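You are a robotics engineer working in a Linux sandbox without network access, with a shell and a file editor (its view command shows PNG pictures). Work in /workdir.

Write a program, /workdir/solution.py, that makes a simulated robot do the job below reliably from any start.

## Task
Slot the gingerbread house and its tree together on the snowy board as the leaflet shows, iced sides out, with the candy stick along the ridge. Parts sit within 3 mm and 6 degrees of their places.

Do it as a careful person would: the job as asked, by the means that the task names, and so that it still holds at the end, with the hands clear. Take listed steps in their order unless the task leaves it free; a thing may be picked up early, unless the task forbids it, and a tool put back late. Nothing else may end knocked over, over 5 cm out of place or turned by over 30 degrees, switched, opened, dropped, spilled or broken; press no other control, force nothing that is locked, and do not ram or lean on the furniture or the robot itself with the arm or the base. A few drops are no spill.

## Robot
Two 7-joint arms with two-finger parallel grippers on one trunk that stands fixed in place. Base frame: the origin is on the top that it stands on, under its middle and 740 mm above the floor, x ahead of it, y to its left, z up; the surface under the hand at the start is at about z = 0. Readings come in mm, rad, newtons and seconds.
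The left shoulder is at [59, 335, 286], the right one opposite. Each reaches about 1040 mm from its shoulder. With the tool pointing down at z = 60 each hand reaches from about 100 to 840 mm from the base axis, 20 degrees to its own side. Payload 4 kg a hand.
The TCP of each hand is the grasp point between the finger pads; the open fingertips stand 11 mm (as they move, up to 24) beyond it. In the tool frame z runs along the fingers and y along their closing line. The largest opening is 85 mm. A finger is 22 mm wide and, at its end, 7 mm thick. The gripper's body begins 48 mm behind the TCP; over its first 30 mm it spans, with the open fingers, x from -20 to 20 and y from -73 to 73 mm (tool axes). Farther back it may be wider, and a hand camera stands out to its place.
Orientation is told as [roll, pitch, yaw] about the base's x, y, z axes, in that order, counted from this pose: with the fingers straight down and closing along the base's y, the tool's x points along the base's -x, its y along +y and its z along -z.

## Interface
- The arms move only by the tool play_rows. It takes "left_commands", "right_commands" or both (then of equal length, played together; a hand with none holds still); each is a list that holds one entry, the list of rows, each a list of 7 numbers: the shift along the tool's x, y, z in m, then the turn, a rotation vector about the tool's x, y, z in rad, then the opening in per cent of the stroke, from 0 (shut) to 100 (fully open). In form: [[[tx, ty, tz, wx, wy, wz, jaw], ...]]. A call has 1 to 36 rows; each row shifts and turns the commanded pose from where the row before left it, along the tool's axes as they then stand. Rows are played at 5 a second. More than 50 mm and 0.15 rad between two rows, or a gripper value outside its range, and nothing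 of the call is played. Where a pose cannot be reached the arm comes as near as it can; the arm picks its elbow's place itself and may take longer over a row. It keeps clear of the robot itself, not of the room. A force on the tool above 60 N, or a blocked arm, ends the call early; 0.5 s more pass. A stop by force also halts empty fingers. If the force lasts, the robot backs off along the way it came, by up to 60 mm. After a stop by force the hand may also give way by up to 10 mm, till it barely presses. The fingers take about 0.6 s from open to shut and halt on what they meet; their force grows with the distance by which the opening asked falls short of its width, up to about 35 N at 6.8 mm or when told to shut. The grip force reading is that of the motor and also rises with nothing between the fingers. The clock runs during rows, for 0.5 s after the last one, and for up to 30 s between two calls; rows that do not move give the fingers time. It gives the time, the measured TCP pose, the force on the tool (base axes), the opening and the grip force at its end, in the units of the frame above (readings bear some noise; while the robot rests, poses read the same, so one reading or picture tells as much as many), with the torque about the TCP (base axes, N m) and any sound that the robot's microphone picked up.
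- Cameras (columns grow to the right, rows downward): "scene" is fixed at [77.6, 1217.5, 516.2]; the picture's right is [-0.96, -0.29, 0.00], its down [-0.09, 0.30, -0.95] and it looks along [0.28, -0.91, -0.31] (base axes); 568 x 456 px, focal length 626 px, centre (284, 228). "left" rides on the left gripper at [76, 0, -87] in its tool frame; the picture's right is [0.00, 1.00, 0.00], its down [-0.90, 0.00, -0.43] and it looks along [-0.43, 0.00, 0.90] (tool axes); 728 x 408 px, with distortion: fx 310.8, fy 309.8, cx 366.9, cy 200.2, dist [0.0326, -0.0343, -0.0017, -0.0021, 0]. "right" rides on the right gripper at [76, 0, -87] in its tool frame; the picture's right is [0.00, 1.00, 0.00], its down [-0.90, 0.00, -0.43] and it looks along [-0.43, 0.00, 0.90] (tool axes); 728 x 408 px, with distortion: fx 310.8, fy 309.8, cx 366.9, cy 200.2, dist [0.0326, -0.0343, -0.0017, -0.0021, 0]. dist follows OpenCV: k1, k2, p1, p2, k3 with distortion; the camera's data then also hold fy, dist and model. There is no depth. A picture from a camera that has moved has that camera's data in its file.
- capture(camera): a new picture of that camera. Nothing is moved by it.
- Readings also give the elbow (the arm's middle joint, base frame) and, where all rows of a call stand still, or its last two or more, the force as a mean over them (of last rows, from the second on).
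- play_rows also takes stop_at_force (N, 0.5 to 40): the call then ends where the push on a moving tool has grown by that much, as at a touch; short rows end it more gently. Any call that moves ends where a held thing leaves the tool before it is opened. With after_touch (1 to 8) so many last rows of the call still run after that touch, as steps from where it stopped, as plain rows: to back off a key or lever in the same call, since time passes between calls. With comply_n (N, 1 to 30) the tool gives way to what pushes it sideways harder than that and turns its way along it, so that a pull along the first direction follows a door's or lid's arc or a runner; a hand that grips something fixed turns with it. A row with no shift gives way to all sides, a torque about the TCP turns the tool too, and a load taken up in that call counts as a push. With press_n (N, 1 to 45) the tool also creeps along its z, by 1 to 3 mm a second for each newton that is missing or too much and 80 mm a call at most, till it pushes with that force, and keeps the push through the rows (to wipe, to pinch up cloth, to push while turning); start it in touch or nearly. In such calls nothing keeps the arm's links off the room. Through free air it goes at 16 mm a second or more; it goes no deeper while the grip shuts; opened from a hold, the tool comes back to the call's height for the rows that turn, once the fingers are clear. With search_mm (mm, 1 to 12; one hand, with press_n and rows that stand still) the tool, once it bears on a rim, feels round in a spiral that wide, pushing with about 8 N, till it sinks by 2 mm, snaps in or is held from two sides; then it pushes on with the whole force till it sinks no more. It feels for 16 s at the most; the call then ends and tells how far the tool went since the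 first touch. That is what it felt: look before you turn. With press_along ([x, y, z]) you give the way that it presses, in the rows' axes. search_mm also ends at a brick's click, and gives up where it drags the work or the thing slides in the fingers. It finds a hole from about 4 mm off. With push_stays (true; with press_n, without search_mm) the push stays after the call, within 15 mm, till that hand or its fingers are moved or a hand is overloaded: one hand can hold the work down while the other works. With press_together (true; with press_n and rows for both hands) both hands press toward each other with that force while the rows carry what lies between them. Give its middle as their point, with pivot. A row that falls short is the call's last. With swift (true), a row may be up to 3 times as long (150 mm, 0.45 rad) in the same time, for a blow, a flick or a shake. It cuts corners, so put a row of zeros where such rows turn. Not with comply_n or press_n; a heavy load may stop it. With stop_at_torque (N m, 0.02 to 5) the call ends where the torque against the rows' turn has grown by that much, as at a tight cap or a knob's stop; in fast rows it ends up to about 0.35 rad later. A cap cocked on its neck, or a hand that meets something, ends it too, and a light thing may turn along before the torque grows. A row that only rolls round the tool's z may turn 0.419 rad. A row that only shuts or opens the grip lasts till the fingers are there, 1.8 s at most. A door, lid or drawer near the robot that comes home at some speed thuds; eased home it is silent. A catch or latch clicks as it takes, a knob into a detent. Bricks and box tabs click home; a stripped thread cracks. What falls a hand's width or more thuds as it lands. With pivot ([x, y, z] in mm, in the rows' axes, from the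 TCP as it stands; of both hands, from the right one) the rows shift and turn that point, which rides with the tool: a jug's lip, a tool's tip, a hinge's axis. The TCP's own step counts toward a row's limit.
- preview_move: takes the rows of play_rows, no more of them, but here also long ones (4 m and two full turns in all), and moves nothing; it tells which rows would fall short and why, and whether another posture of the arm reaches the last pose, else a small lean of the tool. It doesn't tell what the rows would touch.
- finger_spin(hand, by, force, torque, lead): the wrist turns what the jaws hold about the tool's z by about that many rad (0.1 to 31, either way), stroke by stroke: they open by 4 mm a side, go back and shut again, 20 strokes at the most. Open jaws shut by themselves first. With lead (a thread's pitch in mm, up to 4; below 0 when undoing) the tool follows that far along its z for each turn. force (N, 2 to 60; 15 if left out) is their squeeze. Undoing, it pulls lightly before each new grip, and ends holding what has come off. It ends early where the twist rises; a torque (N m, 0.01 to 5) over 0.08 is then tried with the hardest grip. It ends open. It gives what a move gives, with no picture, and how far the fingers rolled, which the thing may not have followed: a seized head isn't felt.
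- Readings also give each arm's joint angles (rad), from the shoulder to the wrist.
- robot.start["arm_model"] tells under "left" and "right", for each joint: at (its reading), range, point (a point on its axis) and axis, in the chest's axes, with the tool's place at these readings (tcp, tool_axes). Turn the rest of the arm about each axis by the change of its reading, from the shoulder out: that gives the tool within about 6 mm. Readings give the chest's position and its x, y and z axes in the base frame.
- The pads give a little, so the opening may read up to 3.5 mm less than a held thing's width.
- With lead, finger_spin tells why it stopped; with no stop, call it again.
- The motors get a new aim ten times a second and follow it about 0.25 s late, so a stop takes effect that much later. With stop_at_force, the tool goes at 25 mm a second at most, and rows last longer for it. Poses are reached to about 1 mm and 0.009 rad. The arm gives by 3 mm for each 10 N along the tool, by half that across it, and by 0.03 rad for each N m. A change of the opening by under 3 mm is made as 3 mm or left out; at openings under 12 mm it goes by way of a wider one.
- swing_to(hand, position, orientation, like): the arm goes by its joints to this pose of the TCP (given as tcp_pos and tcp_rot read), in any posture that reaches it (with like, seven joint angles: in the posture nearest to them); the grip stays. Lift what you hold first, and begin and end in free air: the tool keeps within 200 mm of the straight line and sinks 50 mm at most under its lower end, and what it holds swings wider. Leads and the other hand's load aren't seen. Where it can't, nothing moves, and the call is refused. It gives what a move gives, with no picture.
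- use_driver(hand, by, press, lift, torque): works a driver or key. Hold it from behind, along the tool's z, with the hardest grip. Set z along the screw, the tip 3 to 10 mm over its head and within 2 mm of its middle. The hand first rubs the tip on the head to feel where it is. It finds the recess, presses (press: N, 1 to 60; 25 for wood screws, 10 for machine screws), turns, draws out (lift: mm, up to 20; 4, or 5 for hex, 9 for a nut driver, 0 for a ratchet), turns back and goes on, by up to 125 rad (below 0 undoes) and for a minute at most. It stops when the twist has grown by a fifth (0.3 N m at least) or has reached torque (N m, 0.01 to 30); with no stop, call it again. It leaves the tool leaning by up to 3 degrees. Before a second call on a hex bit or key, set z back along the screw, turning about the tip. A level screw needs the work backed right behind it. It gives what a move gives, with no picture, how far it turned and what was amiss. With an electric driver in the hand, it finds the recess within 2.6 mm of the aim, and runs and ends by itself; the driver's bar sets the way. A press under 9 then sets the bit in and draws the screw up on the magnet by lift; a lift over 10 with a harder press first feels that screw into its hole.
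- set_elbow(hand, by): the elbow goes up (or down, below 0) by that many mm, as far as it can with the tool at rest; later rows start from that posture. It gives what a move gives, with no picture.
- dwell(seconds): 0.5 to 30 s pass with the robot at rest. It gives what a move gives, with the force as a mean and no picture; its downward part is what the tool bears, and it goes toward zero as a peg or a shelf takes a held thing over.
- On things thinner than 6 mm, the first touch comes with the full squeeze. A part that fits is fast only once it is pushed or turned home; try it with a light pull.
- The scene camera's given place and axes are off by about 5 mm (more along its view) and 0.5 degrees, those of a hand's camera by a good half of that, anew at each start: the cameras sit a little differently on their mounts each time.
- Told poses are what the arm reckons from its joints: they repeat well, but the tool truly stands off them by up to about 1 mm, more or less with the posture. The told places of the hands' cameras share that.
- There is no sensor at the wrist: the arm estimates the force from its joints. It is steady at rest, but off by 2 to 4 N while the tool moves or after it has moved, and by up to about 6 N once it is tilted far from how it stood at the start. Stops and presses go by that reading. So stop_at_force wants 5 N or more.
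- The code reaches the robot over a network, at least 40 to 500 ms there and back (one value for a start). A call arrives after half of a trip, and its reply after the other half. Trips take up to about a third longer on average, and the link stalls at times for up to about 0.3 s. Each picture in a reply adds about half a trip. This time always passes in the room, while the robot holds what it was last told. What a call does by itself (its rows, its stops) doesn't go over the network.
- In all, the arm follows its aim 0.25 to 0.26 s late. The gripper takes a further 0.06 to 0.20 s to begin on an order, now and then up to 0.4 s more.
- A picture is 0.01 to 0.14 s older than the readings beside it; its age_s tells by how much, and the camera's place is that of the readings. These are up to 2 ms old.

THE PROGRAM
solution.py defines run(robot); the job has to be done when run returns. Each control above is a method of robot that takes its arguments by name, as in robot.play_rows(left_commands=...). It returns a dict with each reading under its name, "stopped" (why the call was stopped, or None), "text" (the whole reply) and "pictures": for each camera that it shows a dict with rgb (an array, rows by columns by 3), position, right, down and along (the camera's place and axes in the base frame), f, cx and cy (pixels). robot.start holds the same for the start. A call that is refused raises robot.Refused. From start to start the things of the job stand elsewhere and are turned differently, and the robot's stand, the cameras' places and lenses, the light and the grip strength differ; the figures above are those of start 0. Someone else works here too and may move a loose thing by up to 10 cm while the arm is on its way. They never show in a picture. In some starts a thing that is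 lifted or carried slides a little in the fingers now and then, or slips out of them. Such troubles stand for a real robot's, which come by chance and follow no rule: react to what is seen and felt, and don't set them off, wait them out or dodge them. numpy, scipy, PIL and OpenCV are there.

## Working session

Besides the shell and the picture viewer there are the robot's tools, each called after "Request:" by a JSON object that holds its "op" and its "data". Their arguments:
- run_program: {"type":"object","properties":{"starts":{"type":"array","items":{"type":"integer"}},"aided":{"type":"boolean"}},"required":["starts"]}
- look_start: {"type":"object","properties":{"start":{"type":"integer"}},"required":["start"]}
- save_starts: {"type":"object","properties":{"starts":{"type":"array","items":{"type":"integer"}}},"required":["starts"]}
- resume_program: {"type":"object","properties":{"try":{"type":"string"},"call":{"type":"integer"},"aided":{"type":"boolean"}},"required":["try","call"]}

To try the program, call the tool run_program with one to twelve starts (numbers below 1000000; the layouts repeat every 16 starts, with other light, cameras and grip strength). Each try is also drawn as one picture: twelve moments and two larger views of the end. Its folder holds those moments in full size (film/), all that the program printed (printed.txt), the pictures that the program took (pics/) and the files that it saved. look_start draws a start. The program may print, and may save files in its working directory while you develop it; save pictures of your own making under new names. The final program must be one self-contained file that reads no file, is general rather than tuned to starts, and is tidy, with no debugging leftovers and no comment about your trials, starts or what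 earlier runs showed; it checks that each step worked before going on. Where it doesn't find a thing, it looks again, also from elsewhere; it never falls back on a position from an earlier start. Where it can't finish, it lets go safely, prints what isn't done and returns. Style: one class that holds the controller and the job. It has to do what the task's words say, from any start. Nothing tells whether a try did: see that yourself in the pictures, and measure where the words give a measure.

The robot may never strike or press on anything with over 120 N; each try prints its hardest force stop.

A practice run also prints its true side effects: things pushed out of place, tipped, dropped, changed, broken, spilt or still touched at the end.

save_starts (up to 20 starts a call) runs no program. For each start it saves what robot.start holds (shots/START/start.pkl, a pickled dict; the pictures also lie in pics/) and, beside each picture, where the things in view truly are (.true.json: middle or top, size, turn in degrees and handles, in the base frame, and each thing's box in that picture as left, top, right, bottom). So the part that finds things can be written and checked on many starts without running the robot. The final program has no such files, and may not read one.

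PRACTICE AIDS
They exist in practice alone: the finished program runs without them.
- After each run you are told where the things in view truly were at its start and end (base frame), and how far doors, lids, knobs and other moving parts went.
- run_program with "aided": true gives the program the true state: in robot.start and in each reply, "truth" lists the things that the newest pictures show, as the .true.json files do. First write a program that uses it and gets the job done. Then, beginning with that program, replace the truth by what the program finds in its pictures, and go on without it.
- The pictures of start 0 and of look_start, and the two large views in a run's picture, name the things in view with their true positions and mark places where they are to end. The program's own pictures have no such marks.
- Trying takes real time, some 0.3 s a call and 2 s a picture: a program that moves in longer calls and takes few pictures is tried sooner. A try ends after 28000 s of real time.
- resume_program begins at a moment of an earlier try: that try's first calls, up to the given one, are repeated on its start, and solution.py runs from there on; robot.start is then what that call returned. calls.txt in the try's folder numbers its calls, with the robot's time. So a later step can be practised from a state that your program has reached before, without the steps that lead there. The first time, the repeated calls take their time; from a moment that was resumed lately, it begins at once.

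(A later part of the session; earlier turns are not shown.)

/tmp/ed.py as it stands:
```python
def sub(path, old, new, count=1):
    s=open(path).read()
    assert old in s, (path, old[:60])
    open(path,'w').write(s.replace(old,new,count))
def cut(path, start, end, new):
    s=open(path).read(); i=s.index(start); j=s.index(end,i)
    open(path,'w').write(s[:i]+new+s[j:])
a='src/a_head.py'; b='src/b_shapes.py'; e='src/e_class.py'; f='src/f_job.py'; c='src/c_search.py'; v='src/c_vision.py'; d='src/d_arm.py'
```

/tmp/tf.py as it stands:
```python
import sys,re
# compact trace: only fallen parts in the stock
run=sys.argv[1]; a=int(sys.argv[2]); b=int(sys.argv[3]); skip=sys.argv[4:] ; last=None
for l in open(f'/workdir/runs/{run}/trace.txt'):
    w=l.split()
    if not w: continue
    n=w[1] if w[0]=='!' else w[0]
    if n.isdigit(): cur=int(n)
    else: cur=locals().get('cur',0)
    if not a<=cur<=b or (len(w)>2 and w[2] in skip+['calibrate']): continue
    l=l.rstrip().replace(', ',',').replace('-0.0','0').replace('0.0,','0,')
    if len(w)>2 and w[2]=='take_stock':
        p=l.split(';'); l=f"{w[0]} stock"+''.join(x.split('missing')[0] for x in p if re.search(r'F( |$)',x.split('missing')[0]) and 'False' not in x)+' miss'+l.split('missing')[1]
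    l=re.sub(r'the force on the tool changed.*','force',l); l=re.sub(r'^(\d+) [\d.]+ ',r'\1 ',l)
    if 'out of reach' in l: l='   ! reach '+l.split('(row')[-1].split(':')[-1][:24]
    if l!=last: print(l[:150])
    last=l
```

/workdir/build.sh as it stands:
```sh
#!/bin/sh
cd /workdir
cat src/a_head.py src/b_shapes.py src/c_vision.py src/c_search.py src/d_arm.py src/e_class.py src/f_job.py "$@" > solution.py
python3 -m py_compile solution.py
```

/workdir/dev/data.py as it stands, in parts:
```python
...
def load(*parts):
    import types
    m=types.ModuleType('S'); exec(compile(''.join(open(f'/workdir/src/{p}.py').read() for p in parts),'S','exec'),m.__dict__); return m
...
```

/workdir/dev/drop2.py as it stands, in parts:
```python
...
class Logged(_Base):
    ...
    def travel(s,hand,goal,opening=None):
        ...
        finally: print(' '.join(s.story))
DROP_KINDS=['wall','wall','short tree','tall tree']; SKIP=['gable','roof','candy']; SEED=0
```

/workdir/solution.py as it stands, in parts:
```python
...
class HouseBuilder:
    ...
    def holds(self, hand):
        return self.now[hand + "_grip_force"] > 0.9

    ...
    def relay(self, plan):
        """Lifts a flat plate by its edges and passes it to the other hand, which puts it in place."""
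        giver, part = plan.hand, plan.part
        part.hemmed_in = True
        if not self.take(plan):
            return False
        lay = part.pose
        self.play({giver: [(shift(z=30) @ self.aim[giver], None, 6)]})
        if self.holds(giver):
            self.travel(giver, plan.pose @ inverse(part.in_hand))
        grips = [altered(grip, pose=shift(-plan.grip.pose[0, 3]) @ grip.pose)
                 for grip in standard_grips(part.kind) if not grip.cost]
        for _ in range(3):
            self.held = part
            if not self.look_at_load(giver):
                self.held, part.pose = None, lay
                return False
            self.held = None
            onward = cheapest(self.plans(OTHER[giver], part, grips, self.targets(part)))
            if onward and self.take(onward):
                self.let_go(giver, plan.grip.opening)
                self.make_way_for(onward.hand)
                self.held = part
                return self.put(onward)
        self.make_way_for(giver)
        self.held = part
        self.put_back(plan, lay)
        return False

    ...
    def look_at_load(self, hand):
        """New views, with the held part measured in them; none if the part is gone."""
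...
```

```bash
cd /workdir && python3 /tmp/tf.py 029_start5 95 250 look_at_load bring | head -70; echo;  python3 /tmp/tf.py 029_start5 340 420  | head -50
```

```text
103 stock wall s0.99 err[-0.1,0.6,0.1] tilt72F  miss []
103 next_plan  wall right place None cost 48 grip [-22.0,16.7,30,-89.5,0,0]
   ! reach  joint 6 at its end (1 i
127 close_in True wall s0.94 err[0.5,0.4,-0.1] tilt72
131 squeeze True 60.0 2.5N
131 take True right wall f[0.2,2.5,0.0]
134 relay False
143 stock wall s0.14 err[0.5,2.0,-1.7] tilt75F  miss []
143 next_plan  wall right place None cost 125 grip [67.0,19.2,75.0,-71.7,-1.8,-117.9]
146 shove False [-19.2,10.7,0.0]
155 stock wall s0.93 err[-0.1,0.7,-0.1] tilt77F  miss []
155 next_plan  wall right place None cost 99 grip [42.0,16.7,30,-89.5,0,179.1]
164 close_in True wall s0.89 err[-0.5,0,-0.5] tilt77
   ! 165 273.2 stopped in row 12 (right hand): force
167 take False right wall f[-1.4,0.7,-1.2]
167 relay False
176 stock wall s0.89 err[-0.5,0,-0.5] tilt77F  miss []
176 next_plan  wall right place None cost 20 grip [-71.0,19.0,33.4,-76.1,-1.8,1.4]
179 shove False [71.9,-3.6,0.0]
188 stock wall s0.89 err[0.3,0.1,1.1] tilt78F  miss []
188 next_plan  wall right place None cost 64 grip [22.0,16.7,30,-89.5,0,179.1]
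197 close_in True wall s0.78 err[0.1,1.0,0.4] tilt78
   ! 198 327.7 stopped in row 12 (right hand): force
200 take False right wall f[0.2,0,-1.3]
200 relay False
209 stock wall s0.78 err[0.1,1.0,0.4] tilt78F  miss []
209 next_plan  wall right place None cost 4 grip [-70.5,19.7,33.0,-76.6,0.2,-0.1]
212 shove False [21.8,-3.1,0.0]
221 stock wall s0.92 err[0.6,-0.3,0.8] tilt78F  miss []
221 next_plan  wall right place None cost 51 grip [22.0,16.7,30,-89.5,0,179.1]
230 close_in True wall s0.84 err[0.5,0.9,0.2] tilt78
240 squeeze True 59.7 1.2N
240 take True right wall f[0.4,0,-0.3]

340 bring False board s0.84 err[0.7,1.1,0.0] tilt0
349 stock tall tree s0.98 err[0.8,2.1,-0.1] tilt90F  miss []
349 next_plan  wall left place 0 cost 3 grip [0,0,52.0,0,0,0.0]
358 close_in True wall s0.87 err[-0.3,-0.7,1.7] tilt14
360 squeeze True 6.8 2.5N
360 take True left wall f[-1.1,0.1,1.6]
364 look_at_load  wall s0.85 err[-0.1,-0.3,0.5] tilt1 moved[0,-0.3,-0.4,0.5,-0.1,-0.3] o6.8
367 look_at_load  wall s0.82 err[-0.1,-1.2,0.6] tilt0 moved[-0.1,-0.2,-0.3,0.5,0,-0.3] o6.8
367 bring True board s0.99 err[0,-0.2,0.0] tilt0
370 look_at_load  wall s0.79 err[-0.4,-0.7,0.4] tilt1 moved[0.1,-0.1,-0.3,0.3,-0.2,-0.3] o6.8
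370 slot_in True off[-0.6,0,0.4,-0.3,-0.1,-0.2] f[0.6,0.5,3.4]
375 check True wall s0.97 err[0.7,0.1,0.0] tilt0 place 0 off[0,0,0,0,0,0.0]
375 next_plan  tall tree left place None cost 5 grip [26.3,23.3,78.0,-88.5,-2.4,-147.7]
   ! 377 614.7 stopped in row 15 (left hand): force
378 shove False [5.1,31.6,0.0]
387 stock tall tree s0.94 err[0.1,2.7,0.1] tilt90F  miss []
387 next_plan  tall tree left place None cost 189 grip [-27.9,23.6,-18.0,-87.9,2.9,28.0]
390 shove False [-3.0,-31.9,0.0]
399 stock tall tree s0.97 err[-0.2,-0.9,0.6] tilt90F  miss []
399 next_plan  tall tree left place None cost 10 grip [-0.3,-23.1,95.5,89.6,-1.3,-0.9]
402 shove False [22.5,57.8,0.0]
411 stock tall tree s0.98 err[-0.5,-0.8,0.6] tilt90F  miss []
411 next_plan  tall tree left place None cost 19 grip [0,-16.7,5.0,89.5,0,-89.5]
420 close_in True tall tree s0.95 err[-0.1,-1.1,1.0] tilt90
```

```bash
cd /workdir && python3 dev/show.py -m 029_start4 313 322 346 355 && cp /tmp/v.png /tmp/v1.png && python3 dev/show.py -m 029_start5 127 143 164 197 && cp /tmp/v.png /tmp/v2.png; sed -n 1,200p runs/029_start4/trace.txt | awk '$1>=77 && $1<=90 || ($1=="!" && $2>=77 && $2<=90)' | cut -c1-200
```

```text
77 138.1 squeeze True 59.6 1.7N
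77 138.1 take True right wall f[-1.2, 0.0, 1.4]
80 141.2 look_at_load  wall s0.89 err[0.2, -0.1, -0.9] tilt90 moved[0.6, 0.3, -0.3, 0.1, -0.0, 0.3] o59.6
82 143.0 look_at_load  wall s0.88 err[0.2, 0.0, -0.9] tilt90 moved[0.6, 0.3, -0.3, 0.1, -0.0, 0.3] o59.6
84 144.9 look_at_load  wall s0.86 err[0.2, -0.0, -0.9] tilt90 moved[0.6, 0.3, -0.3, 0.1, -0.0, 0.3] o59.6
89 153.8 relay False 
```

View /tmp/v1.png

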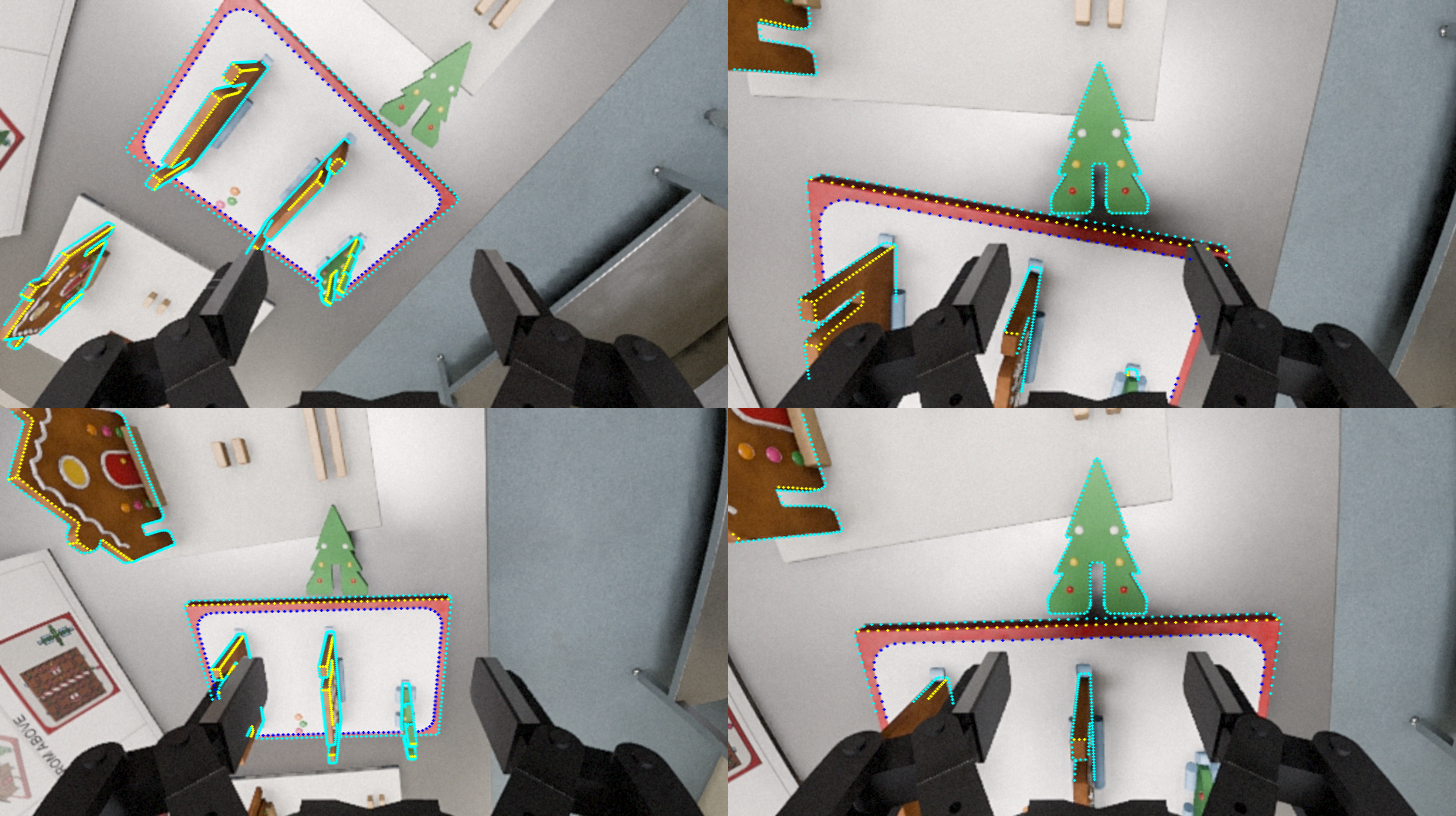

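View /tmp/v2.png

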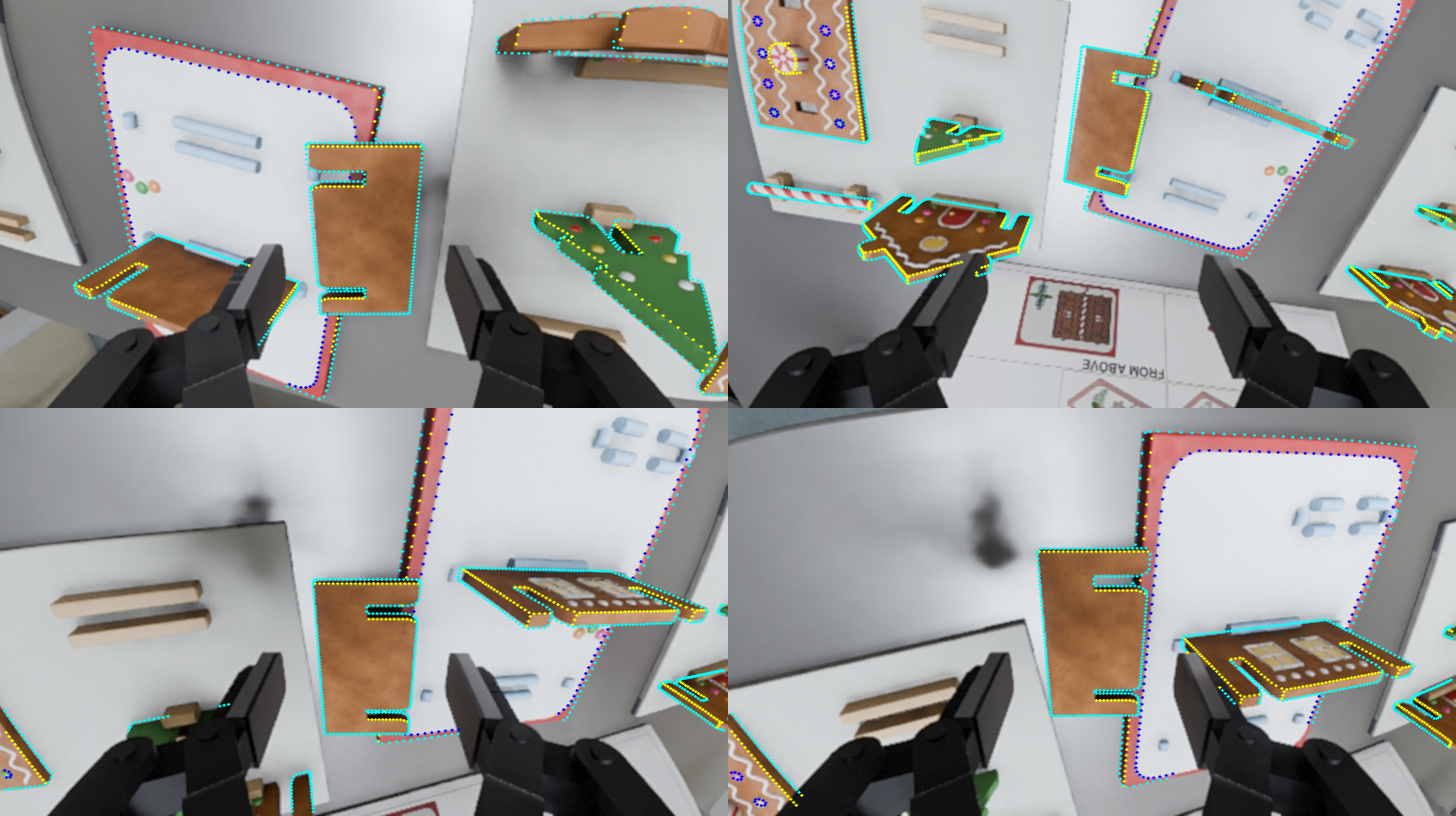

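```bash
cd /workdir && python3 - <<'E'
exec(open('/tmp/ed.py').read())
sub(f,"        if self.holds(giver):\n            self.travel(giver, plan.pose","        if self.holds(giver) or self.look_at_load(giver):\n            self.travel(giver, plan.pose")
s=open('dev/drop2.py').read().rsplit('DROP_KINDS=',1)[0]
open('dev/drop2.py','w').write(s+"DROP_KINDS=['gable','gable']; SKIP=['roof','candy','short tree','tall tree']; SEED=1\n")
E
./build.sh dev/logged.py dev/drop2.py && tail -1 solution.py
```

```text
DROP_KINDS=['gable','gable']; SKIP=['roof','candy','short tree','tall tree']; SEED=1
```

Request:
{"op": "run_program", "data": {"starts": [8,9,10,11,12,13], "aided": true}}

```text
start 8: the program ran to its end; ended at 601 s after 390 calls; force stops 0; side effects: none; picture: runs/030_start8/film.png
truly, at the start (base frame, mm): snowy cake board middle [468.0, 3.0, 11.0], turned -114.0 degrees; gingerbread side wall middle [668.0, -124.0, 38.0], turned 135.0 degrees; gingerbread gable middle [559.0, -233.0, 62.0], turned 135.0 degrees; gingerbread roof middle [764.0, -228.0, 18.0], turned 111.0 degrees; short biscuit tree middle [615.0, -177.0, 40.0], turned 135.0 degrees; gingerbread side wall middle [346.0, 203.0, 38.0], turned 133.0 degrees; gingerbread gable middle [233.0, 97.0, 62.0], turned 133.0 degrees; gingerbread roof middle [227.0, 272.0, 18.0], turned 133.0 degrees; tall biscuit tree middle [291.0, 152.0, 51.0], turned 133.0 degrees; candy stick middle [137.0, 192.0, 25.0], turned -138.0 degrees; gingerbread leaflet middle [263.0, -227.0, 133.0], turned 146.0 degrees; second gingerbread board middle [247.0, 192.0, 12.0], turned 133.0 degrees; first gingerbread board middle [654.0, -223.0, 10.0], turned 135.0 degrees
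truly, at the end (base frame, mm): snowy cake board middle [468.0, 3.0, 11.0], turned -114.0 degrees; gingerbread side wall middle [463.0, -6.0, 44.0], turned -25.0 degrees; gingerbread gable middle [548.0, -196.0, 62.0], turned 148.0 degrees; gingerbread roof middle [764.0, -228.0, 18.0], turned 111.0 degrees; short biscuit tree middle [615.0, -177.0, 40.0], turned 135.0 degrees; gingerbread side wall middle [501.0, 76.0, 44.0], turned 155.0 degrees; gingerbread gable middle [518.0, 18.0, 68.0], turned 65.0 degrees; gingerbread roof middle [226.0, 272.0, 18.0], turned 133.0 degrees; tall biscuit tree middle [291.0, 152.0, 51.0], turned 133.0 degrees; candy stick middle [137.0, 193.0, 25.0], turned -135.0 degrees; gingerbread leaflet middle [263.0, -227.0, 133.0], turned 146.0 degrees
Not in place: gable, roof, roof, candy, short tree, tall tree
| gable: fetch@91/14 OK shove@119/93 relay@131/92 shove@178/86 shove@190/83 relay@202/84 shove@235/84 relay@247/83 relay@282/91 OK | gable: fetch@349/0

start 9: the program ran to its end; ended at 490 s after 291 calls; force stops 0; side effects: none; picture: runs/030_start9/film.png
truly, at the start (base frame, mm): snowy cake board middle [484.0, -46.0, 11.0], turned 135.0 degrees; gingerbread side wall middle [702.0, -166.0, 38.0], turned 130.0 degrees; gingerbread gable middle [584.0, -266.0, 62.0], turned 130.0 degrees; gingerbread roof middle [756.0, -293.0, 18.0], turned 130.0 degrees; short biscuit tree middle [645.0, -214.0, 40.0], turned 130.0 degrees; gingerbread side wall middle [377.0, 186.0, 38.0], turned 138.0 degrees; gingerbread gable middle [272.0, 72.0, 62.0], turned 138.0 degrees; gingerbread roof middle [215.0, 240.0, 18.0], turned 41.0 degrees; tall biscuit tree middle [326.0, 131.0, 51.0], turned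 138.0 degrees; candy stick middle [169.0, 159.0, 25.0], turned -132.0 degrees; gingerbread leaflet middle [279.0, -220.0, 133.0], turned 134.0 degrees; second gingerbread board middle [279.0, 168.0, 12.0], turned 138.0 degrees; first gingerbread board middle [680.0, -264.0, 10.0], turned 130.0 degrees
truly, at the end (base frame, mm): snowy cake board middle [484.0, -46.0, 11.0], turned 135.0 degrees; gingerbread side wall middle [506.0, -76.0, 17.0], turned 51.0 degrees; gingerbread gable middle [642.0, -24.0, 11.0], turned 97.0 degrees; gingerbread roof middle [756.0, -293.0, 18.0], turned 130.0 degrees; short biscuit tree middle [645.0, -214.0, 40.0], turned 130.0 degrees; gingerbread side wall middle [478.0, -39.0, 44.0], turned -135.0 degrees; gingerbread gable middle [272.0, 72.0, 62.0], turned 138.0 degrees; gingerbread roof middle [215.0, 240.0, 18.0], turned 41.0 degrees; tall biscuit tree middle [326.0, 131.0, 51.0], turned 138.0 degrees; candy stick middle [169.0, 159.0, 25.0], turned -132.0 degrees; gingerbread leaflet middle [276.0, -221.0, 133.0], turned 134.0 degrees
Not in place: wall, gable, gable, roof, roof, candy, short tree, tall tree
| gable: shove@89/100 relay@101/101 shove@136/101 relay@148/103 shove@169/103 relay@181/101 shove@203/101 relay@215/100 shove@236/100 relay@248/96

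start 10: the program ran to its end; ended at 608 s after 388 calls; force stops 0; side effects: none; picture: runs/030_start10/film.png
truly, at the start (base frame, mm): snowy cake board middle [473.0, 7.0, 11.0], turned 129.0 degrees; gingerbread side wall middle [668.0, -124.0, 38.0], turned 135.0 degrees; gingerbread gable middle [559.0, -233.0, 62.0], turned 135.0 degrees; gingerbread roof middle [743.0, -254.0, 18.0], turned 135.0 degrees; short biscuit tree middle [615.0, -177.0, 40.0], turned 135.0 degrees; gingerbread side wall middle [336.0, 209.0, 38.0], turned 135.0 degrees; gingerbread gable middle [226.0, 99.0, 62.0], turned 135.0 degrees; gingerbread roof middle [214.0, 274.0, 18.0], turned 135.0 degrees; tall biscuit tree middle [283.0, 156.0, 51.0], turned 135.0 degrees; candy stick middle [127.0, 191.0, 25.0], turned -136.0 degrees; gingerbread leaflet middle [250.0, -188.0, 133.0], turned 142.0 degrees; second gingerbread board middle [237.0, 194.0, 12.0], turned 135.0 degrees; first gingerbread board middle [654.0, -223.0, 10.0], turned 135.0 degrees
truly, at the end (base frame, mm): snowy cake board middle [474.0, 6.0, 11.0], turned 129.0 degrees; gingerbread side wall middle [467.0, 14.0, 44.0], turned -141.0 degrees; gingerbread gable middle [526.0, 5.0, 68.0], turned 129.0 degrees; gingerbread roof middle [743.0, -254.0, 18.0], turned 135.0 degrees; short biscuit tree middle [615.0, -177.0, 40.0], turned 135.0 degrees; gingerbread side wall middle [523.0, -56.0, 44.0], turned 39.0 degrees; gingerbread gable middle [464.0, -45.0, 68.0], turned -51.0 degrees; gingerbread roof middle [213.0, 279.0, 18.0], turned 134.0 degrees; tall biscuit tree middle [261.0, 180.0, 51.0], turned 134.0 degrees; candy stick middle [125.0, 197.0, 25.0], turned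 -137.0 degrees
Not in place: roof, roof, candy, short tree, tall tree
| gable: fetch@89/3 OK | gable: relay@137/88 shove@184/83 shove@196/83 relay@208/90 shove@271/158 relay@284/90 shove@305/90 relay@317/90 OK

start 11: the program ran to its end; ended at 530 s after 299 calls; force stops 0; side effects: none; picture: runs/030_start11/film.png
truly, at the start (base frame, mm): snowy cake board middle [465.0, 10.0, 11.0], turned 135.0 degrees; gingerbread side wall middle [673.0, -133.0, 38.0], turned 128.0 degrees; gingerbread gable middle [551.0, -229.0, 62.0], turned 128.0 degrees; gingerbread roof middle [723.0, -262.0, 18.0], turned 128.0 degrees; short biscuit tree middle [614.0, -180.0, 40.0], turned 128.0 degrees; gingerbread side wall middle [336.0, 209.0, 38.0], turned 135.0 degrees; gingerbread gable middle [226.0, 99.0, 62.0], turned 135.0 degrees; gingerbread roof middle [214.0, 274.0, 18.0], turned 135.0 degrees; tall biscuit tree middle [283.0, 156.0, 51.0], turned 135.0 degrees; candy stick middle [127.0, 191.0, 25.0], turned -136.0 degrees; gingerbread leaflet middle [240.0, -242.0, 133.0], turned 144.0 degrees; second gingerbread board middle [237.0, 194.0, 12.0], turned 135.0 degrees; first gingerbread board middle [647.0, -230.0, 10.0], turned 128.0 degrees
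truly, at the end (base frame, mm): snowy cake board middle [464.0, 10.0, 11.0], turned 135.0 degrees; gingerbread side wall middle [520.0, -47.0, 44.0], turned 44.0 degrees; gingerbread gable middle [612.0, -60.0, 15.0], turned 137.0 degrees; gingerbread roof middle [723.0, -262.0, 18.0], turned 128.0 degrees; short biscuit tree middle [628.0, -199.0, 40.0], turned 129.0 degrees; gingerbread side wall middle [457.0, 17.0, 44.0], turned -135.0 degrees; gingerbread gable middle [226.0, 99.0, 62.0], turned 135.0 degrees; gingerbread roof middle [214.0, 274.0, 18.0], turned 135.0 degrees; tall biscuit tree middle [283.0, 156.0, 51.0], turned 135.0 degrees; candy stick middle [127.0, 191.0, 25.0], turned -133.0 degrees; gingerbread leaflet middle [240.0, -242.0, 133.0], turned 144.0 degrees
Not in place: gable, gable, roof, roof, candy, short tree, tall tree
| gable: shove@91/91 shove@103/91 relay@115/90 shove@150/90 relay@162/90 shove@218/90 relay@230/90 shove@256/90 shove@268/90

start 12: the program ran to its end; ended at 448 s after 268 calls; force stops 0; side effects: none; picture: runs/030_start12/film.png
truly, at the start (base frame, mm): snowy cake board middle [486.0, 23.0, 11.0], turned 31.0 degrees; gingerbread side wall middle [677.0, -135.0, 38.0], turned 130.0 degrees; gingerbread gable middle [558.0, -234.0, 62.0], turned 130.0 degrees; gingerbread roof middle [678.0, -313.0, 18.0], turned -52.0 degrees; short biscuit tree middle [619.0, -183.0, 40.0], turned 130.0 degrees; gingerbread side wall middle [351.0, 200.0, 38.0], turned 134.0 degrees; gingerbread gable middle [239.0, 92.0, 62.0], turned 134.0 degrees; gingerbread roof middle [230.0, 267.0, 18.0], turned 134.0 degrees; tall biscuit tree middle [297.0, 148.0, 51.0], turned 134.0 degrees; candy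 stick middle [142.0, 186.0, 25.0], turned -137.0 degrees; gingerbread leaflet middle [223.0, -209.0, 133.0], turned 136.0 degrees; first gingerbread board middle [654.0, -232.0, 10.0], turned 130.0 degrees; second gingerbread board middle [252.0, 188.0, 12.0], turned 134.0 degrees
truly, at the end (base frame, mm): snowy cake board middle [486.0, 22.0, 11.0], turned 31.0 degrees; gingerbread side wall middle [417.0, -19.0, 44.0], turned -59.0 degrees; gingerbread gable middle [558.0, -234.0, 62.0], turned 130.0 degrees; gingerbread roof middle [678.0, -313.0, 18.0], turned -52.0 degrees; short biscuit tree middle [619.0, -183.0, 40.0], turned 130.0 degrees; gingerbread side wall middle [494.0, 27.0, 44.0], turned 121.0 degrees; gingerbread gable middle [228.0, -12.0, 8.0], turned 149.0 degrees; gingerbread roof middle [230.0, 267.0, 18.0], turned 134.0 degrees; tall biscuit tree middle [297.0, 148.0, 51.0], turned 134.0 degrees; candy stick middle [142.0, 186.0, 25.0], turned -136.0 degrees; gingerbread leaflet middle [222.0, -221.0, 133.0], turned 136.0 degrees
Not in place: gable, gable, roof, roof, candy, short tree, tall tree
| gable: shove@87/96 relay@99/94 shove@134/95 relay@146/94 shove@167/94 relay@179/94 shove@200/94 relay@212/94 shove@233/95

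start 13: the program ran to its end; ended at 399 s after 262 calls; force stops 0; side effects: none; picture: runs/030_start13/film.png
truly, at the start (base frame, mm): snowy cake board middle [452.0, 19.0, 11.0], turned -127.0 degrees; gingerbread side wall middle [661.0, -134.0, 38.0], turned 136.0 degrees; gingerbread gable middle [552.0, -245.0, 62.0], turned 136.0 degrees; gingerbread roof middle [710.0, -277.0, 18.0], turned -41.0 degrees; short biscuit tree middle [608.0, -187.0, 40.0], turned 136.0 degrees; gingerbread side wall middle [336.0, 209.0, 38.0], turned 135.0 degrees; gingerbread gable middle [226.0, 99.0, 62.0], turned 135.0 degrees; gingerbread roof middle [214.0, 274.0, 18.0], turned 135.0 degrees; tall biscuit tree middle [283.0, 156.0, 51.0], turned 135.0 degrees; candy stick middle [127.0, 191.0, 25.0], turned -136.0 degrees; gingerbread leaflet middle [262.0, -222.0, 133.0], turned 144.0 degrees; first gingerbread board middle [648.0, -233.0, 10.0], turned 136.0 degrees; second gingerbread board middle [237.0, 194.0, 12.0], turned 135.0 degrees
truly, at the end (base frame, mm): snowy cake board middle [452.0, 20.0, 11.0], turned -127.0 degrees; gingerbread side wall middle [446.0, 12.0, 44.0], turned -37.0 degrees; gingerbread gable middle [441.0, 71.0, 68.0], turned -127.0 degrees; gingerbread roof middle [711.0, -278.0, 18.0], turned -41.0 degrees; short biscuit tree middle [610.0, -189.0, 40.0], turned 136.0 degrees; gingerbread side wall middle [501.0, 83.0, 44.0], turned 143.0 degrees; gingerbread gable middle [506.0, 24.0, 68.0], turned 52.0 degrees; gingerbread roof middle [214.0, 274.0, 18.0], turned 135.0 degrees; tall biscuit tree middle [283.0, 156.0, 51.0], turned 135.0 degrees; candy stick middle [127.0, 191.0, 25.0], turned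 -133.0 degrees; gingerbread leaflet middle [262.0, -222.0, 133.0], turned 144.0 degrees
Not in place: roof, roof, candy, short tree, tall tree
| gable: fetch@90/2 OK | gable: relay@138/84 shove@185/82 relay@197/83 OK
```

```bash
cd /workdir && for s in 12 9; do echo == $s; python3 /tmp/tf.py 030_start$s 85 260 look_at_load bring next_plan| grep -v stock | head -42; done
```

```text
== 12
90 shove False [18.0,-38.0,0.0]
122 close_in True gable s0.97 err[-0.2,-0.6,0] tilt95
   ! reach  joint 4 at its end (1 i
   ! 124 197.2 None ['the right upper arm leant on something,up to 12 N']
   ! reach  joint 4 at its end (1 i
125 take False right gable f[-1.1,-0.3,-0.2]
125 relay False
137 shove False [18.7,-11.5,0.0]
155 close_in True gable s0.98 err[0.3,-0.3,-0.5] tilt94
   ! 156 253.1 stopped in row 23 (right hand): the arm was blocked (upper arm on something outside); the commanded pose is now the measured one ['the 
   ! reach  joint 4 at its end (1 i
158 take False right gable f[-1.6,0.5,-0.7]
158 relay False
   ! 159 258.9 None ['the right upper arm leant on something,up to 19 N']
170 shove False [-18.7,11.5,0.0]
188 close_in True gable s0.96 err[0.2,-0.2,-0.9] tilt95
   ! reach  joint 4 at its end (1 i
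191 take False right gable f[-1.0,-0.9,-1.2]
191 relay False
203 shove False [-18.7,11.5,0.0]
221 close_in True gable s0.98 err[0.2,-0.3,-0.5] tilt95
   ! 222 362.2 stopped in row 23 (right hand): the arm was blocked (upper arm on something outside); the commanded pose is now the measured one ['the 
   ! 223 363.2 None ['the right upper arm leant on something,up to 43 N']
   ! reach  joint 4 at its end (1 i
224 take False right gable f[-1.0,-1.4,-0.6]
224 relay False
   ! 225 368.2 None ['the right upper arm leant on something,up to 26 N']
   ! 235 385.0 stopped in row 11 (right hand): force
236 shove False [18.3,-12.2,0.0]
== 9
92 shove False [-30.9,8.2,0.0]
124 close_in True gable s0.87 err[0.8,0.5,0.0] tilt101
   ! reach  joint 4,6 at its end (1
   ! 126 209.2 None ['the right upper arm leant on something,up to 28 N']
   ! reach  joint 4,6 at its end (1
127 take False right gable f[1.8,1.4,-0.5]
127 relay False
   ! 128 212.9 None ['the right upper arm leant on something,up to 29 N']
139 shove False [-6.8,-20.9,0.0]
157 close_in True gable s0.85 err[0.3,0.2,0.4] tilt103
   ! reach  joint 6 at its end (1 i
   ! 159 263.5 None ['the right upper arm leant on something,up to 15 N']
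   ! reach  joint 6 at its end (1 i
160 take False right gable f[1.1,1.3,-0.2]
160 relay False
   ! 161 266.4 None ['the right upper arm leant on something,up to 7 N']
172 shove False [7.7,20.6,0.0]
190 close_in True gable s0.88 err[0.3,0.3,0.2] tilt101
   ! reach  joint 4,6 at its end (1
   ! 192 317.5 None ['the right upper arm leant on something,up to 28 N']
   ! reach  joint 4,6 at its end (1
193 take False right gable f[-0.5,1.4,0.5]
193 relay False
   ! 194 320.9 None ['the right upper arm leant on something,up to 31 N']
206 shove False [-3.3,21.7,0.0]
224 close_in True gable s0.90 err[0.7,0.5,-0.2] tilt100
   ! reach  joint 4,6 at its end (1
   ! 226 375.8 None ['the right upper arm leant on something,up to 24 N']
   ! reach  joint 4,6 at its end (1
227 take False right gable f[1.2,0.2,-0.2]
227 relay False
   ! 228 379.5 None ['the right upper arm leant on something,up to 18 N']
239 shove False [20.5,-8.0,0.0]
257 close_in True gable s0.91 err[0.1,0.1,0.3] tilt96
   ! reach  joint 4 at its end (1 i
   ! 259 432.1 None ['the right upper arm leant on something,up to 34 N']
   ! reach  joint 4,6 at its end (1
260 take False right gable f[1.0,0.5,0.4]
260 relay False
```

```bash
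cd /workdir && for s in 11 13; do echo == $s; python3 /tmp/tf.py 030_start$s 90 280 bring next_plan| grep -v stock | head -48; done
```

```text
== 11
94 shove False [-12.5,-18.1,0.0]
106 shove False [-19.1,-10.9,0.0]
138 close_in True gable s0.96 err[0.5,0.6,0.4] tilt90
   ! 139 251.3 stopped in row 13 (right hand): force
141 take False right gable f[-0.6,-1.8,0.3]
141 relay False
153 shove False [14.8,16.3,0.0]
171 close_in True gable s0.96 err[0.2,0.5,0.7] tilt90
177 squeeze True 80.8 2.4N
177 take True right gable f[1.1,-1.2,2.1]
   ! 178 323.5 stopped in row 1 (right hand): the held thing left the tool; the commanded pose is now the measured one []
181 look_at_load  gable s0.12 err[-2.7,3.7,-21.2] tilt49 moved[0,0,0,0,0,0.0] o80.5
187 close_in False gable s0.12 err[-2.7,3.7,-21.2] tilt49
187 take False left gable f[0.2,4.1,-4.1]
189 look_at_load  gable s0.12 err[-2.7,3.7,-21.2] tilt49 moved[0,0,0,0,0,0.0] o80.5
195 close_in False gable s0.12 err[-2.7,3.7,-21.2] tilt49
195 take False left gable f[2.3,-0.6,-0.8]
197 look_at_load  gable s0.12 err[-2.7,3.7,-21.2] tilt49 moved[0,0,0,0,0,0.0] o80.5
203 close_in False gable s0.12 err[-2.7,3.7,-21.2] tilt49
203 take False left gable f[-2.5,0.8,-4.2]
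209 relay False
221 shove False [13.9,17.0,0.0]
239 close_in True gable s0.96 err[0.5,0.7,-0.2] tilt90
241 squeeze True 80.8 2.2N
241 take True right gable f[-1.4,-1.2,2.1]
244 look_at_load  gable s0.04 err[0.1,18.7,-15.3] tilt109 moved[0,0,0,0,0,0.0] o80.8
   ! 245 439.0 stopped in row 3 (right hand): the held thing left the tool; the commanded pose is now the measured one []
247 look_at_load  gable s0.04 err[37.2,80.5,2.9] tilt90 moved[0,0,0,0,0,0.0] o80.1
247 relay False
259 shove False [14.6,16.5,0.0]
271 shove False [15.0,16.0,0.0]
== 13
99 close_in True gable s0.87 err[-0.3,0.2,0] tilt2
103 squeeze True 6.7 3.0N
103 take True right gable f[0.9,0.2,0.2]
107 look_at_load  gable s0.74 err[0.1,0.6,3.6] tilt1 moved[-0.1,0.1,2.5,-0.1,0.4,0.1] o6.7
110 look_at_load  gable s0.74 err[0.1,0.4,3.1] tilt0 moved[-0.1,0,2.4,-0.1,0.2,0.1] o6.7
113 look_at_load  gable s0.80 err[0.3,0.5,3.2] tilt0 moved[-0.5,0.1,5.1,0.1,0.1,0.3] o6.7
113 slot_in True off[1.0,-0.2,2.9,-0.1,-0.2,0.4] f[1.1,0.4,4.5]
118 check True gable s0.86 err[-1.0,1.0,0.2] tilt0 place 1 off[0,0,0,0,0,0]
124 close_in True gable s0.92 err[0.2,-0.4,0.3] tilt0
126 squeeze True 6.7 3.6N
126 take True right gable f[1.2,0.1,-0.4]
DROPPED gable 4 [496.8,-86.1,180.8]
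161 close_in True gable s0.93 err[-0.1,0.5,0.4] tilt84
   ! 163 244.7 stopped in row 3 (right hand): the held thing left the tool; the commanded pose is now the measured one []
174 squeeze False 79.9 0.2N
176 take False right gable f[0.4,0.2,0.6]
176 relay False
188 shove False [-12.4,-18.2,0.0]
206 close_in True gable s0.97 err[0.4,0.2,0.2] tilt83
210 squeeze True 80.3 2.3N
210 take True right gable f[1.7,-1.1,0.8]
214 look_at_load  gable s0.55 err[0.5,1.3,-0.6] tilt49 moved[-0.1,-0.7,-0.2,2.9,0.3,-1.1] o80.3
223 close_in True gable s0.86 err[0.4,0.3,0.1] tilt50
225 squeeze True 6.7 3.5N
225 take True left gable f[-0.6,0.2,-0.1]
232 look_at_load  gable s0.75 err[-0.5,0.4,2.4] tilt0 moved[-0.7,0,1.8,0,0.1,0.1] o6.7
235 look_at_load  gable s0.76 err[0.2,-0.5,2.1] tilt0 moved[-0.7,0,1.7,0,0.3,0.2] o6.7
238 look_at_load  gable s0.77 err[-0.7,0.7,2.5] tilt1 moved[-0.8,0,3.7,-0.1,0.2,0.3] o6.7
238 slot_in True off[0.5,0.9,2.2,0,-0.1,0.1] f[-2.6,-1.7,3.2]
243 check True gable s0.97 err[-0.8,0,0.2] tilt0 place 0 off[0,0,0,0,0,0]
243 relay True
```

```bash
cd /workdir && for s in 8 10; do echo == $s; python3 /tmp/tf.py 030_start$s 118 372 bring next_plan slot_in| grep -v stock | cut -c1-118 | head -62; done
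```

```text
== 8
119 check True wall s0.95 err[1.7,1.1,0] tilt0 place 0 off[0,0,0,0,0,0]
122 shove False [8.6,30.8,0.0]
154 close_in True gable s0.88 err[1.2,-0.3,-0.2] tilt93
167 squeeze False 80.0 0.0N
169 take False right gable f[-0.6,-0.2,0.8]
169 relay False
181 shove False [-53.0,-48.8,0.0]
193 shove False [-21.1,-24.1,0.0]
211 close_in True gable s0.95 err[1.3,-0.4,0.3] tilt84
219 squeeze True 81.2 1.5N
219 take True right gable f[0,0.7,0.2]
222 look_at_load  gable s0.34 err[2.3,-14.9,-0.8] tilt103 moved[0,2.0,-0.3,-0.4,1.9,0.7] o81.2
224 look_at_load  gable s0.32 err[2.2,-15.0,-0.8] tilt103 moved[0,2.0,-0.3,-0.4,1.9,0.7] o81.2
226 look_at_load  gable s0.34 err[2.2,-14.9,-0.8] tilt103 moved[0.1,2.0,-0.2,-0.5,1.9,0.7] o81.2
226 relay False
238 shove False [-14.6,-16.5,0.0]
256 close_in True gable s0.96 err[2.0,-0.1,0.2] tilt84
268 squeeze True 80.3 1.2N
268 take True right gable f[-0.8,-0.9,1.6]
271 look_at_load  gable s0.05 err[7.3,-32.9,-18.6] tilt91 moved[0,0,0,0,0,0.0] o80.0
273 look_at_load  gable s0.05 err[7.3,-32.9,-18.6] tilt91 moved[0,0,0,0,0,0.0] o80.0
273 relay False
291 close_in True gable s0.95 err[2.0,-0.6,0.5] tilt91
293 squeeze True 81.5 2.7N
293 take True right gable f[-1.9,-2.0,1.1]
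297 look_at_load  gable s0.67 err[1.5,-1.9,0.1] tilt50 moved[0,1.0,6.3,-3.1,-1.0,-0.1] o81.2
306 close_in True gable s0.85 err[-0.3,-0.2,0.5] tilt50
310 squeeze True 7.1 3.0N
310 take True left gable f[-1.2,-0.4,2.2]
317 look_at_load  gable s0.78 err[0.6,-0.1,2.7] tilt0 moved[0.1,0,0.3,0.1,0.2,0.2] o6.8
320 look_at_load  gable s0.78 err[0.2,0.1,3.2] tilt0 moved[0.2,0,1.0,0.1,0.1,0.2] o6.8
323 look_at_load  gable s0.79 err[-0.2,-0.2,2.3] tilt0 moved[0.2,0.2,3.1,0.2,0,0.2] o6.8
328 check True gable s0.85 err[0.5,-0.4,0.2] tilt0 place 1 off[0,0,0,0,0,0]
328 relay True
335 close_in True gable s0.91 err[-0.3,-1.2,0.3] tilt0
337 squeeze True 6.8 2.6N
337 take True right gable f[-1.0,0.8,-0.2]
DROPPED gable 1 [535.6,-172.1,171.8]
358 close_in False gable s0.89 err[0.1,-0.4,1.2] tilt0
358 take False right gable f[0.4,-0.3,1.7]
== 10
123 close_in True gable s0.90 err[-0.6,0.2,0.2] tilt0
125 squeeze True 6.7 2.4N
125 take True right gable f[-0.3,1.3,2.0]
DROPPED gable 8 [328.0,36.8,168.7]
160 close_in True gable s0.87 err[0.2,0.9,-0.7] tilt88
173 squeeze False 78.7 0.0N
175 take False right gable f[-1.0,0.7,0.7]
175 relay False
   ! 186 285.4 stopped in row 12 (right hand): force
187 shove False [-47.7,-20.6,0.0]
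199 shove False [-47.8,-20.6,0.0]
217 close_in True gable s0.96 err[0.2,-0.6,-0.4] tilt90
228 squeeze True 80.6 1.2N
228 take True right gable f[-0.4,0.4,0.3]
231 look_at_load  gable s0.78 err[0.5,-0.2,0.3] tilt91 moved[0.3,0.1,3.1,1.3,-0.2,0.2] o80.6
234 look_at_load  gable s0.76 err[0.7,0.4,0.1] tilt45 moved[0.3,-0.1,3.1,1.7,-0.1,0.1] o80.6
243 close_in True gable s0.85 err[0.3,0.4,0.8] tilt45
245 squeeze True 6.7 3.1N
245 take True left gable f[0.5,2.5,0.6]
   ! 248 385.6 None ['heard: thud']
249 relay False
275 shove False [-15.7,-33.5,0.0]
293 close_in True gable s0.97 err[0.1,-0.9,0.2] tilt90
   ! 294 455.0 stopped in row 14 (right hand): force
296 take False right gable f[0.9,1.5,-1.0]
296 relay False
   ! 307 477.1 stopped in row 14 (right hand): force
308 shove False [-8.6,20.3,0.0]
326 close_in True gable s0.96 err[-0.1,-0.9,-0.1] tilt90
   ! 328 512.7 stopped in row 3 (right hand): the held thing left the tool; the commanded pose is now the measured one
330 squeeze True 80.3 2.3N
330 take True right gable f[-1.5,-0.1,1.4]
334 look_at_load  gable s0.58 err[0.3,0.7,0.5] tilt47 moved[-0.2,0.6,1.0,-1.6,0.3,-0.6] o80.3
343 close_in True gable s0.87 err[-0.3,0.6,1.5] tilt47
349 squeeze True 6.7 2.7N
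349 take True left gable f[0,1.2,2.0]
356 look_at_load  gable s0.84 err[0.4,0.5,3.0] tilt1 moved[0.3,0.2,1.4,-0.1,0.1,-0.3] o6.7
359 look_at_load  gable s0.86 err[0.7,-0.2,2.4] tilt1 moved[0.3,0.3,1.4,-0.1,0.1,-0.4] o6.7
362 look_at_load  gable s0.88 err[1.1,0,2.9] tilt0 moved[-0.3,0.1,4.7,-0.3,0.1,-0.4] o6.7
367 check True gable s0.96 err[1.0,-0.2,0.2] tilt0 place 1 off[0,0,0,0,0,0.0]
367 relay True
```

```bash
cd /workdir && ls dev && cat /tmp/t24.py | head -40; grep -l "resum" dev/* /tmp/*.py 2>/dev/null; sed -n 205,220p runs/030_start10/calls.txt | cut -c1-150; python3 dev/show.py -m 030_start10 160 217 293 326
```

```text
aided.py
base.py
data.py
drop.py
drop2.py
exp1.py
exp2.py
exp3.py
exp4.py
exp5.py
fake.py
fake2.py
geo.py
kin.py
logged.py
score.py
show.py
viz.py
import sys,time; sys.path.insert(0,'/workdir/dev'); sys.path.insert(0,'/tmp')
import show
from fake import *
def state(run,call,n):
    L=show.logs(run); l=[l for l in L if l['call']>call][0]
    f=Fake(n); b=f.b=S.HouseBuilder(f); T=[S.Record(**t) for t in l['things']]
    for t in T:
        if t.kind!='board' and list(t.spread)==list(S.AS_IT_CAME): t.spread=S.AS_IT_CAME
    b.board=[t for t in T if t.kind=='board'][0]; b.parts=[t for t in T if t.kind!='board']
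    first=[l for l in L if len(l['things'])==10][0]
    for t in first['things']:
        if t['kind']!='board' and not any(p.spread is S.AS_IT_CAME and S.norm((p.pose-t['pose'])[:3,3])<20 for p in b.parts): b.stands[t['kind']].append(t['pose'])
    return b
def tell(p): return p and f"{p.action.__name__} {p.hand} cost {p.cost:.0f} grip {(S.tool_coordinates(p.grip.pose)*[1,1,1,57,57,57]).round()} o{p.grip.opening} place {p.place} move {(p.ends[1]-p.ends[0])[:2,3].round()}"
if __name__=='__main__':
    for run,call,n,kind in [('028_start0',208,0,'gable'),('028_start0',208,0,'wall'),('028_start1',138,1,'gable'),('028_start1',361,1,'gable'),('028_start1',407,1,'short tree'),('028_start1',419,1,'short tree'),('028_start3',122,3,'wall'),('028_start3',122,3,'gable'),('026_start5',45,5,'wall'),('025_start7',200,7,'gable')]:
        b=state(run,call,n); t=time.time(); p=b.choose(kind); q=[x for x in b.loose(kind) if S.has_fallen(x)]
        print(run,call,[S.middle_of(x).round() for x in q],len(b.obstacles(None)),tell(p),p and S.has_fallen(p.part),round(time.time()-t,1))
205 314.0 s capture
206 316.9 s play_rows
207 318.1 s dwell
208 318.2 s capture
209 321.5 s play_rows
210 322.6 s dwell
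211 322.8 s capture
212 326.1 s play_rows
213 327.2 s dwell
214 327.4 s capture
215 329.5 s play_rows
216 330.6 s dwell
217 330.8 s capture
218 339.0 s play_rows
219 340.2 s play_rows
220 341.4 s dwell
```

View /tmp/v.png

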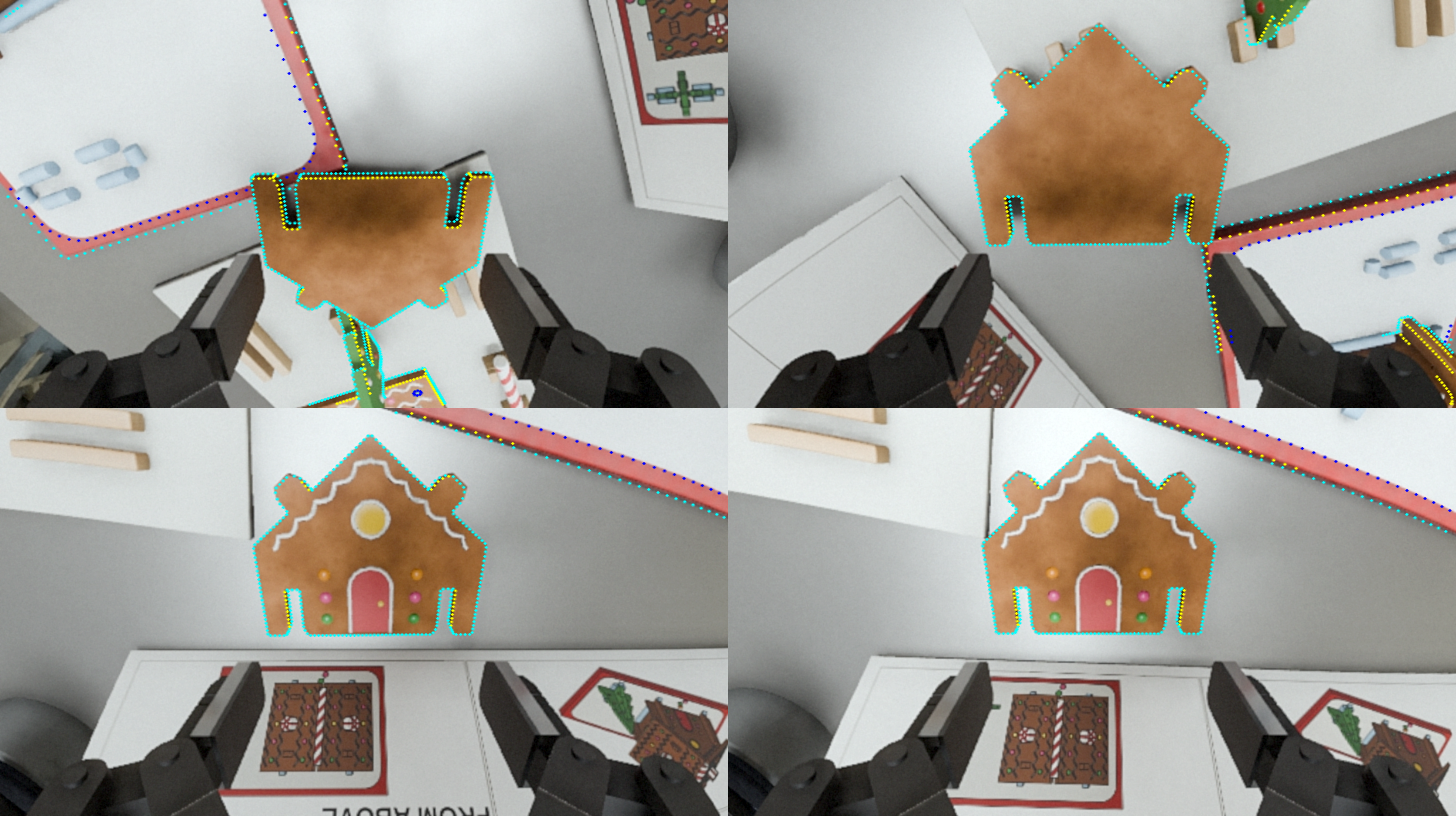

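```bash
cd /workdir && python3 - <<'E'
import json,glob,cv2,numpy as np
t=json.load(open(sorted(glob.glob('shots/1000/pics/*scene.true.json'))[0]))
T=t if isinstance(t,list) else t.get('things',t)
for x in T:
    if 'leaflet' in x['name']: print(x)
a=cv2.imread('start0/pics/000_scene.png'); b=cv2.imread(sorted(glob.glob('shots/1005/pics/*scene.png'))[0])
cv2.imwrite('/tmp/v.png',np.hstack([a,b]))
E
head -30 dev/exp5.py
```

```text
{'name': 'gingerbread leaflet', 'centre': [263.0, -227.0, 133.0], 'size': [420.0, 193.0, 265.0], 'yaw': 146.0, 'tilt': 0, 'foot_top_z': [0.0, 265.0], 'box': [56, 71, 278, 263]}

def run(robot):
    b=Logged(Spy(robot))
    try:
        b.survey(); plan=None
        roofs=[p for p in b.parts if p.kind=='roof']; part=min(roofs,key=lambda p:p.pose[0,3]); hand='right'
        b.make_way_for(hand); b.calibrate(hand); home=part.pose
        for lean,low,aside in [(20,8,0),(20,8,7),(20,8,9),(0,9,0),(12,8,7),(20,8,4),(20,7.3,7),(28,8,8),(20,8,7)]:
            opts=[]
            for heading in (0,np.pi):
              for sg in (1,-1):
                a=sg*lean*DEG
                g=turn(Z*heading)@DOWN@turn(Y*a)
                corner=min([apply(g,np.array([x,0,TIP])) for x in (-11,11)],key=lambda p:p[2])
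                side=np.sign(corner[0]-apply(g,TIP*Z)[0]) if lean else 1
                ax=apply(g,np.array([0,0,TIP-6]))
                x=-ax[0] if not aside else -corner[0]+side*(11-aside)
                g=shift(x,0,low-corner[2])@g
                up=shift(z=90)@part.pose
                tilt=lambda t,g=g,up=up,side=side: up@turn(Y*side*t*DEG)@g
                for s2 in ([1] if lean else [1,-1]):
                    way=-s2*np.sign(g[0,2]) if lean else s2
                    T=[up@turn(Y*-way*t*DEG)@g for t in (40,55)]
                    opts.append([part.pose@g,up@g]+T)
            tour=b.easiest(hand,opts); grip=inverse(part.pose)@tour[0]
            plan=Record(hand=hand,part=part,grip=grip); note('TRIAL',lean,low,aside,r1(tool_coordinates(grip)*[1,1,1,57,57,57]),[round(float(np.degrees(np.arccos(-t[2,2])))) for t in tour])
            if not b.take(plan): note('no take'); continue
            down=b.aim[hand]; P=part.pose
            b.play({hand:[(shift(z=20)@down,None,10),(tour[1],None,48),(tour[2],None,48)]}); b.wait(3); b.look_at_load(hand)
            if abs(difference(part.as_taken,part.in_hand)[4])<.1:
```

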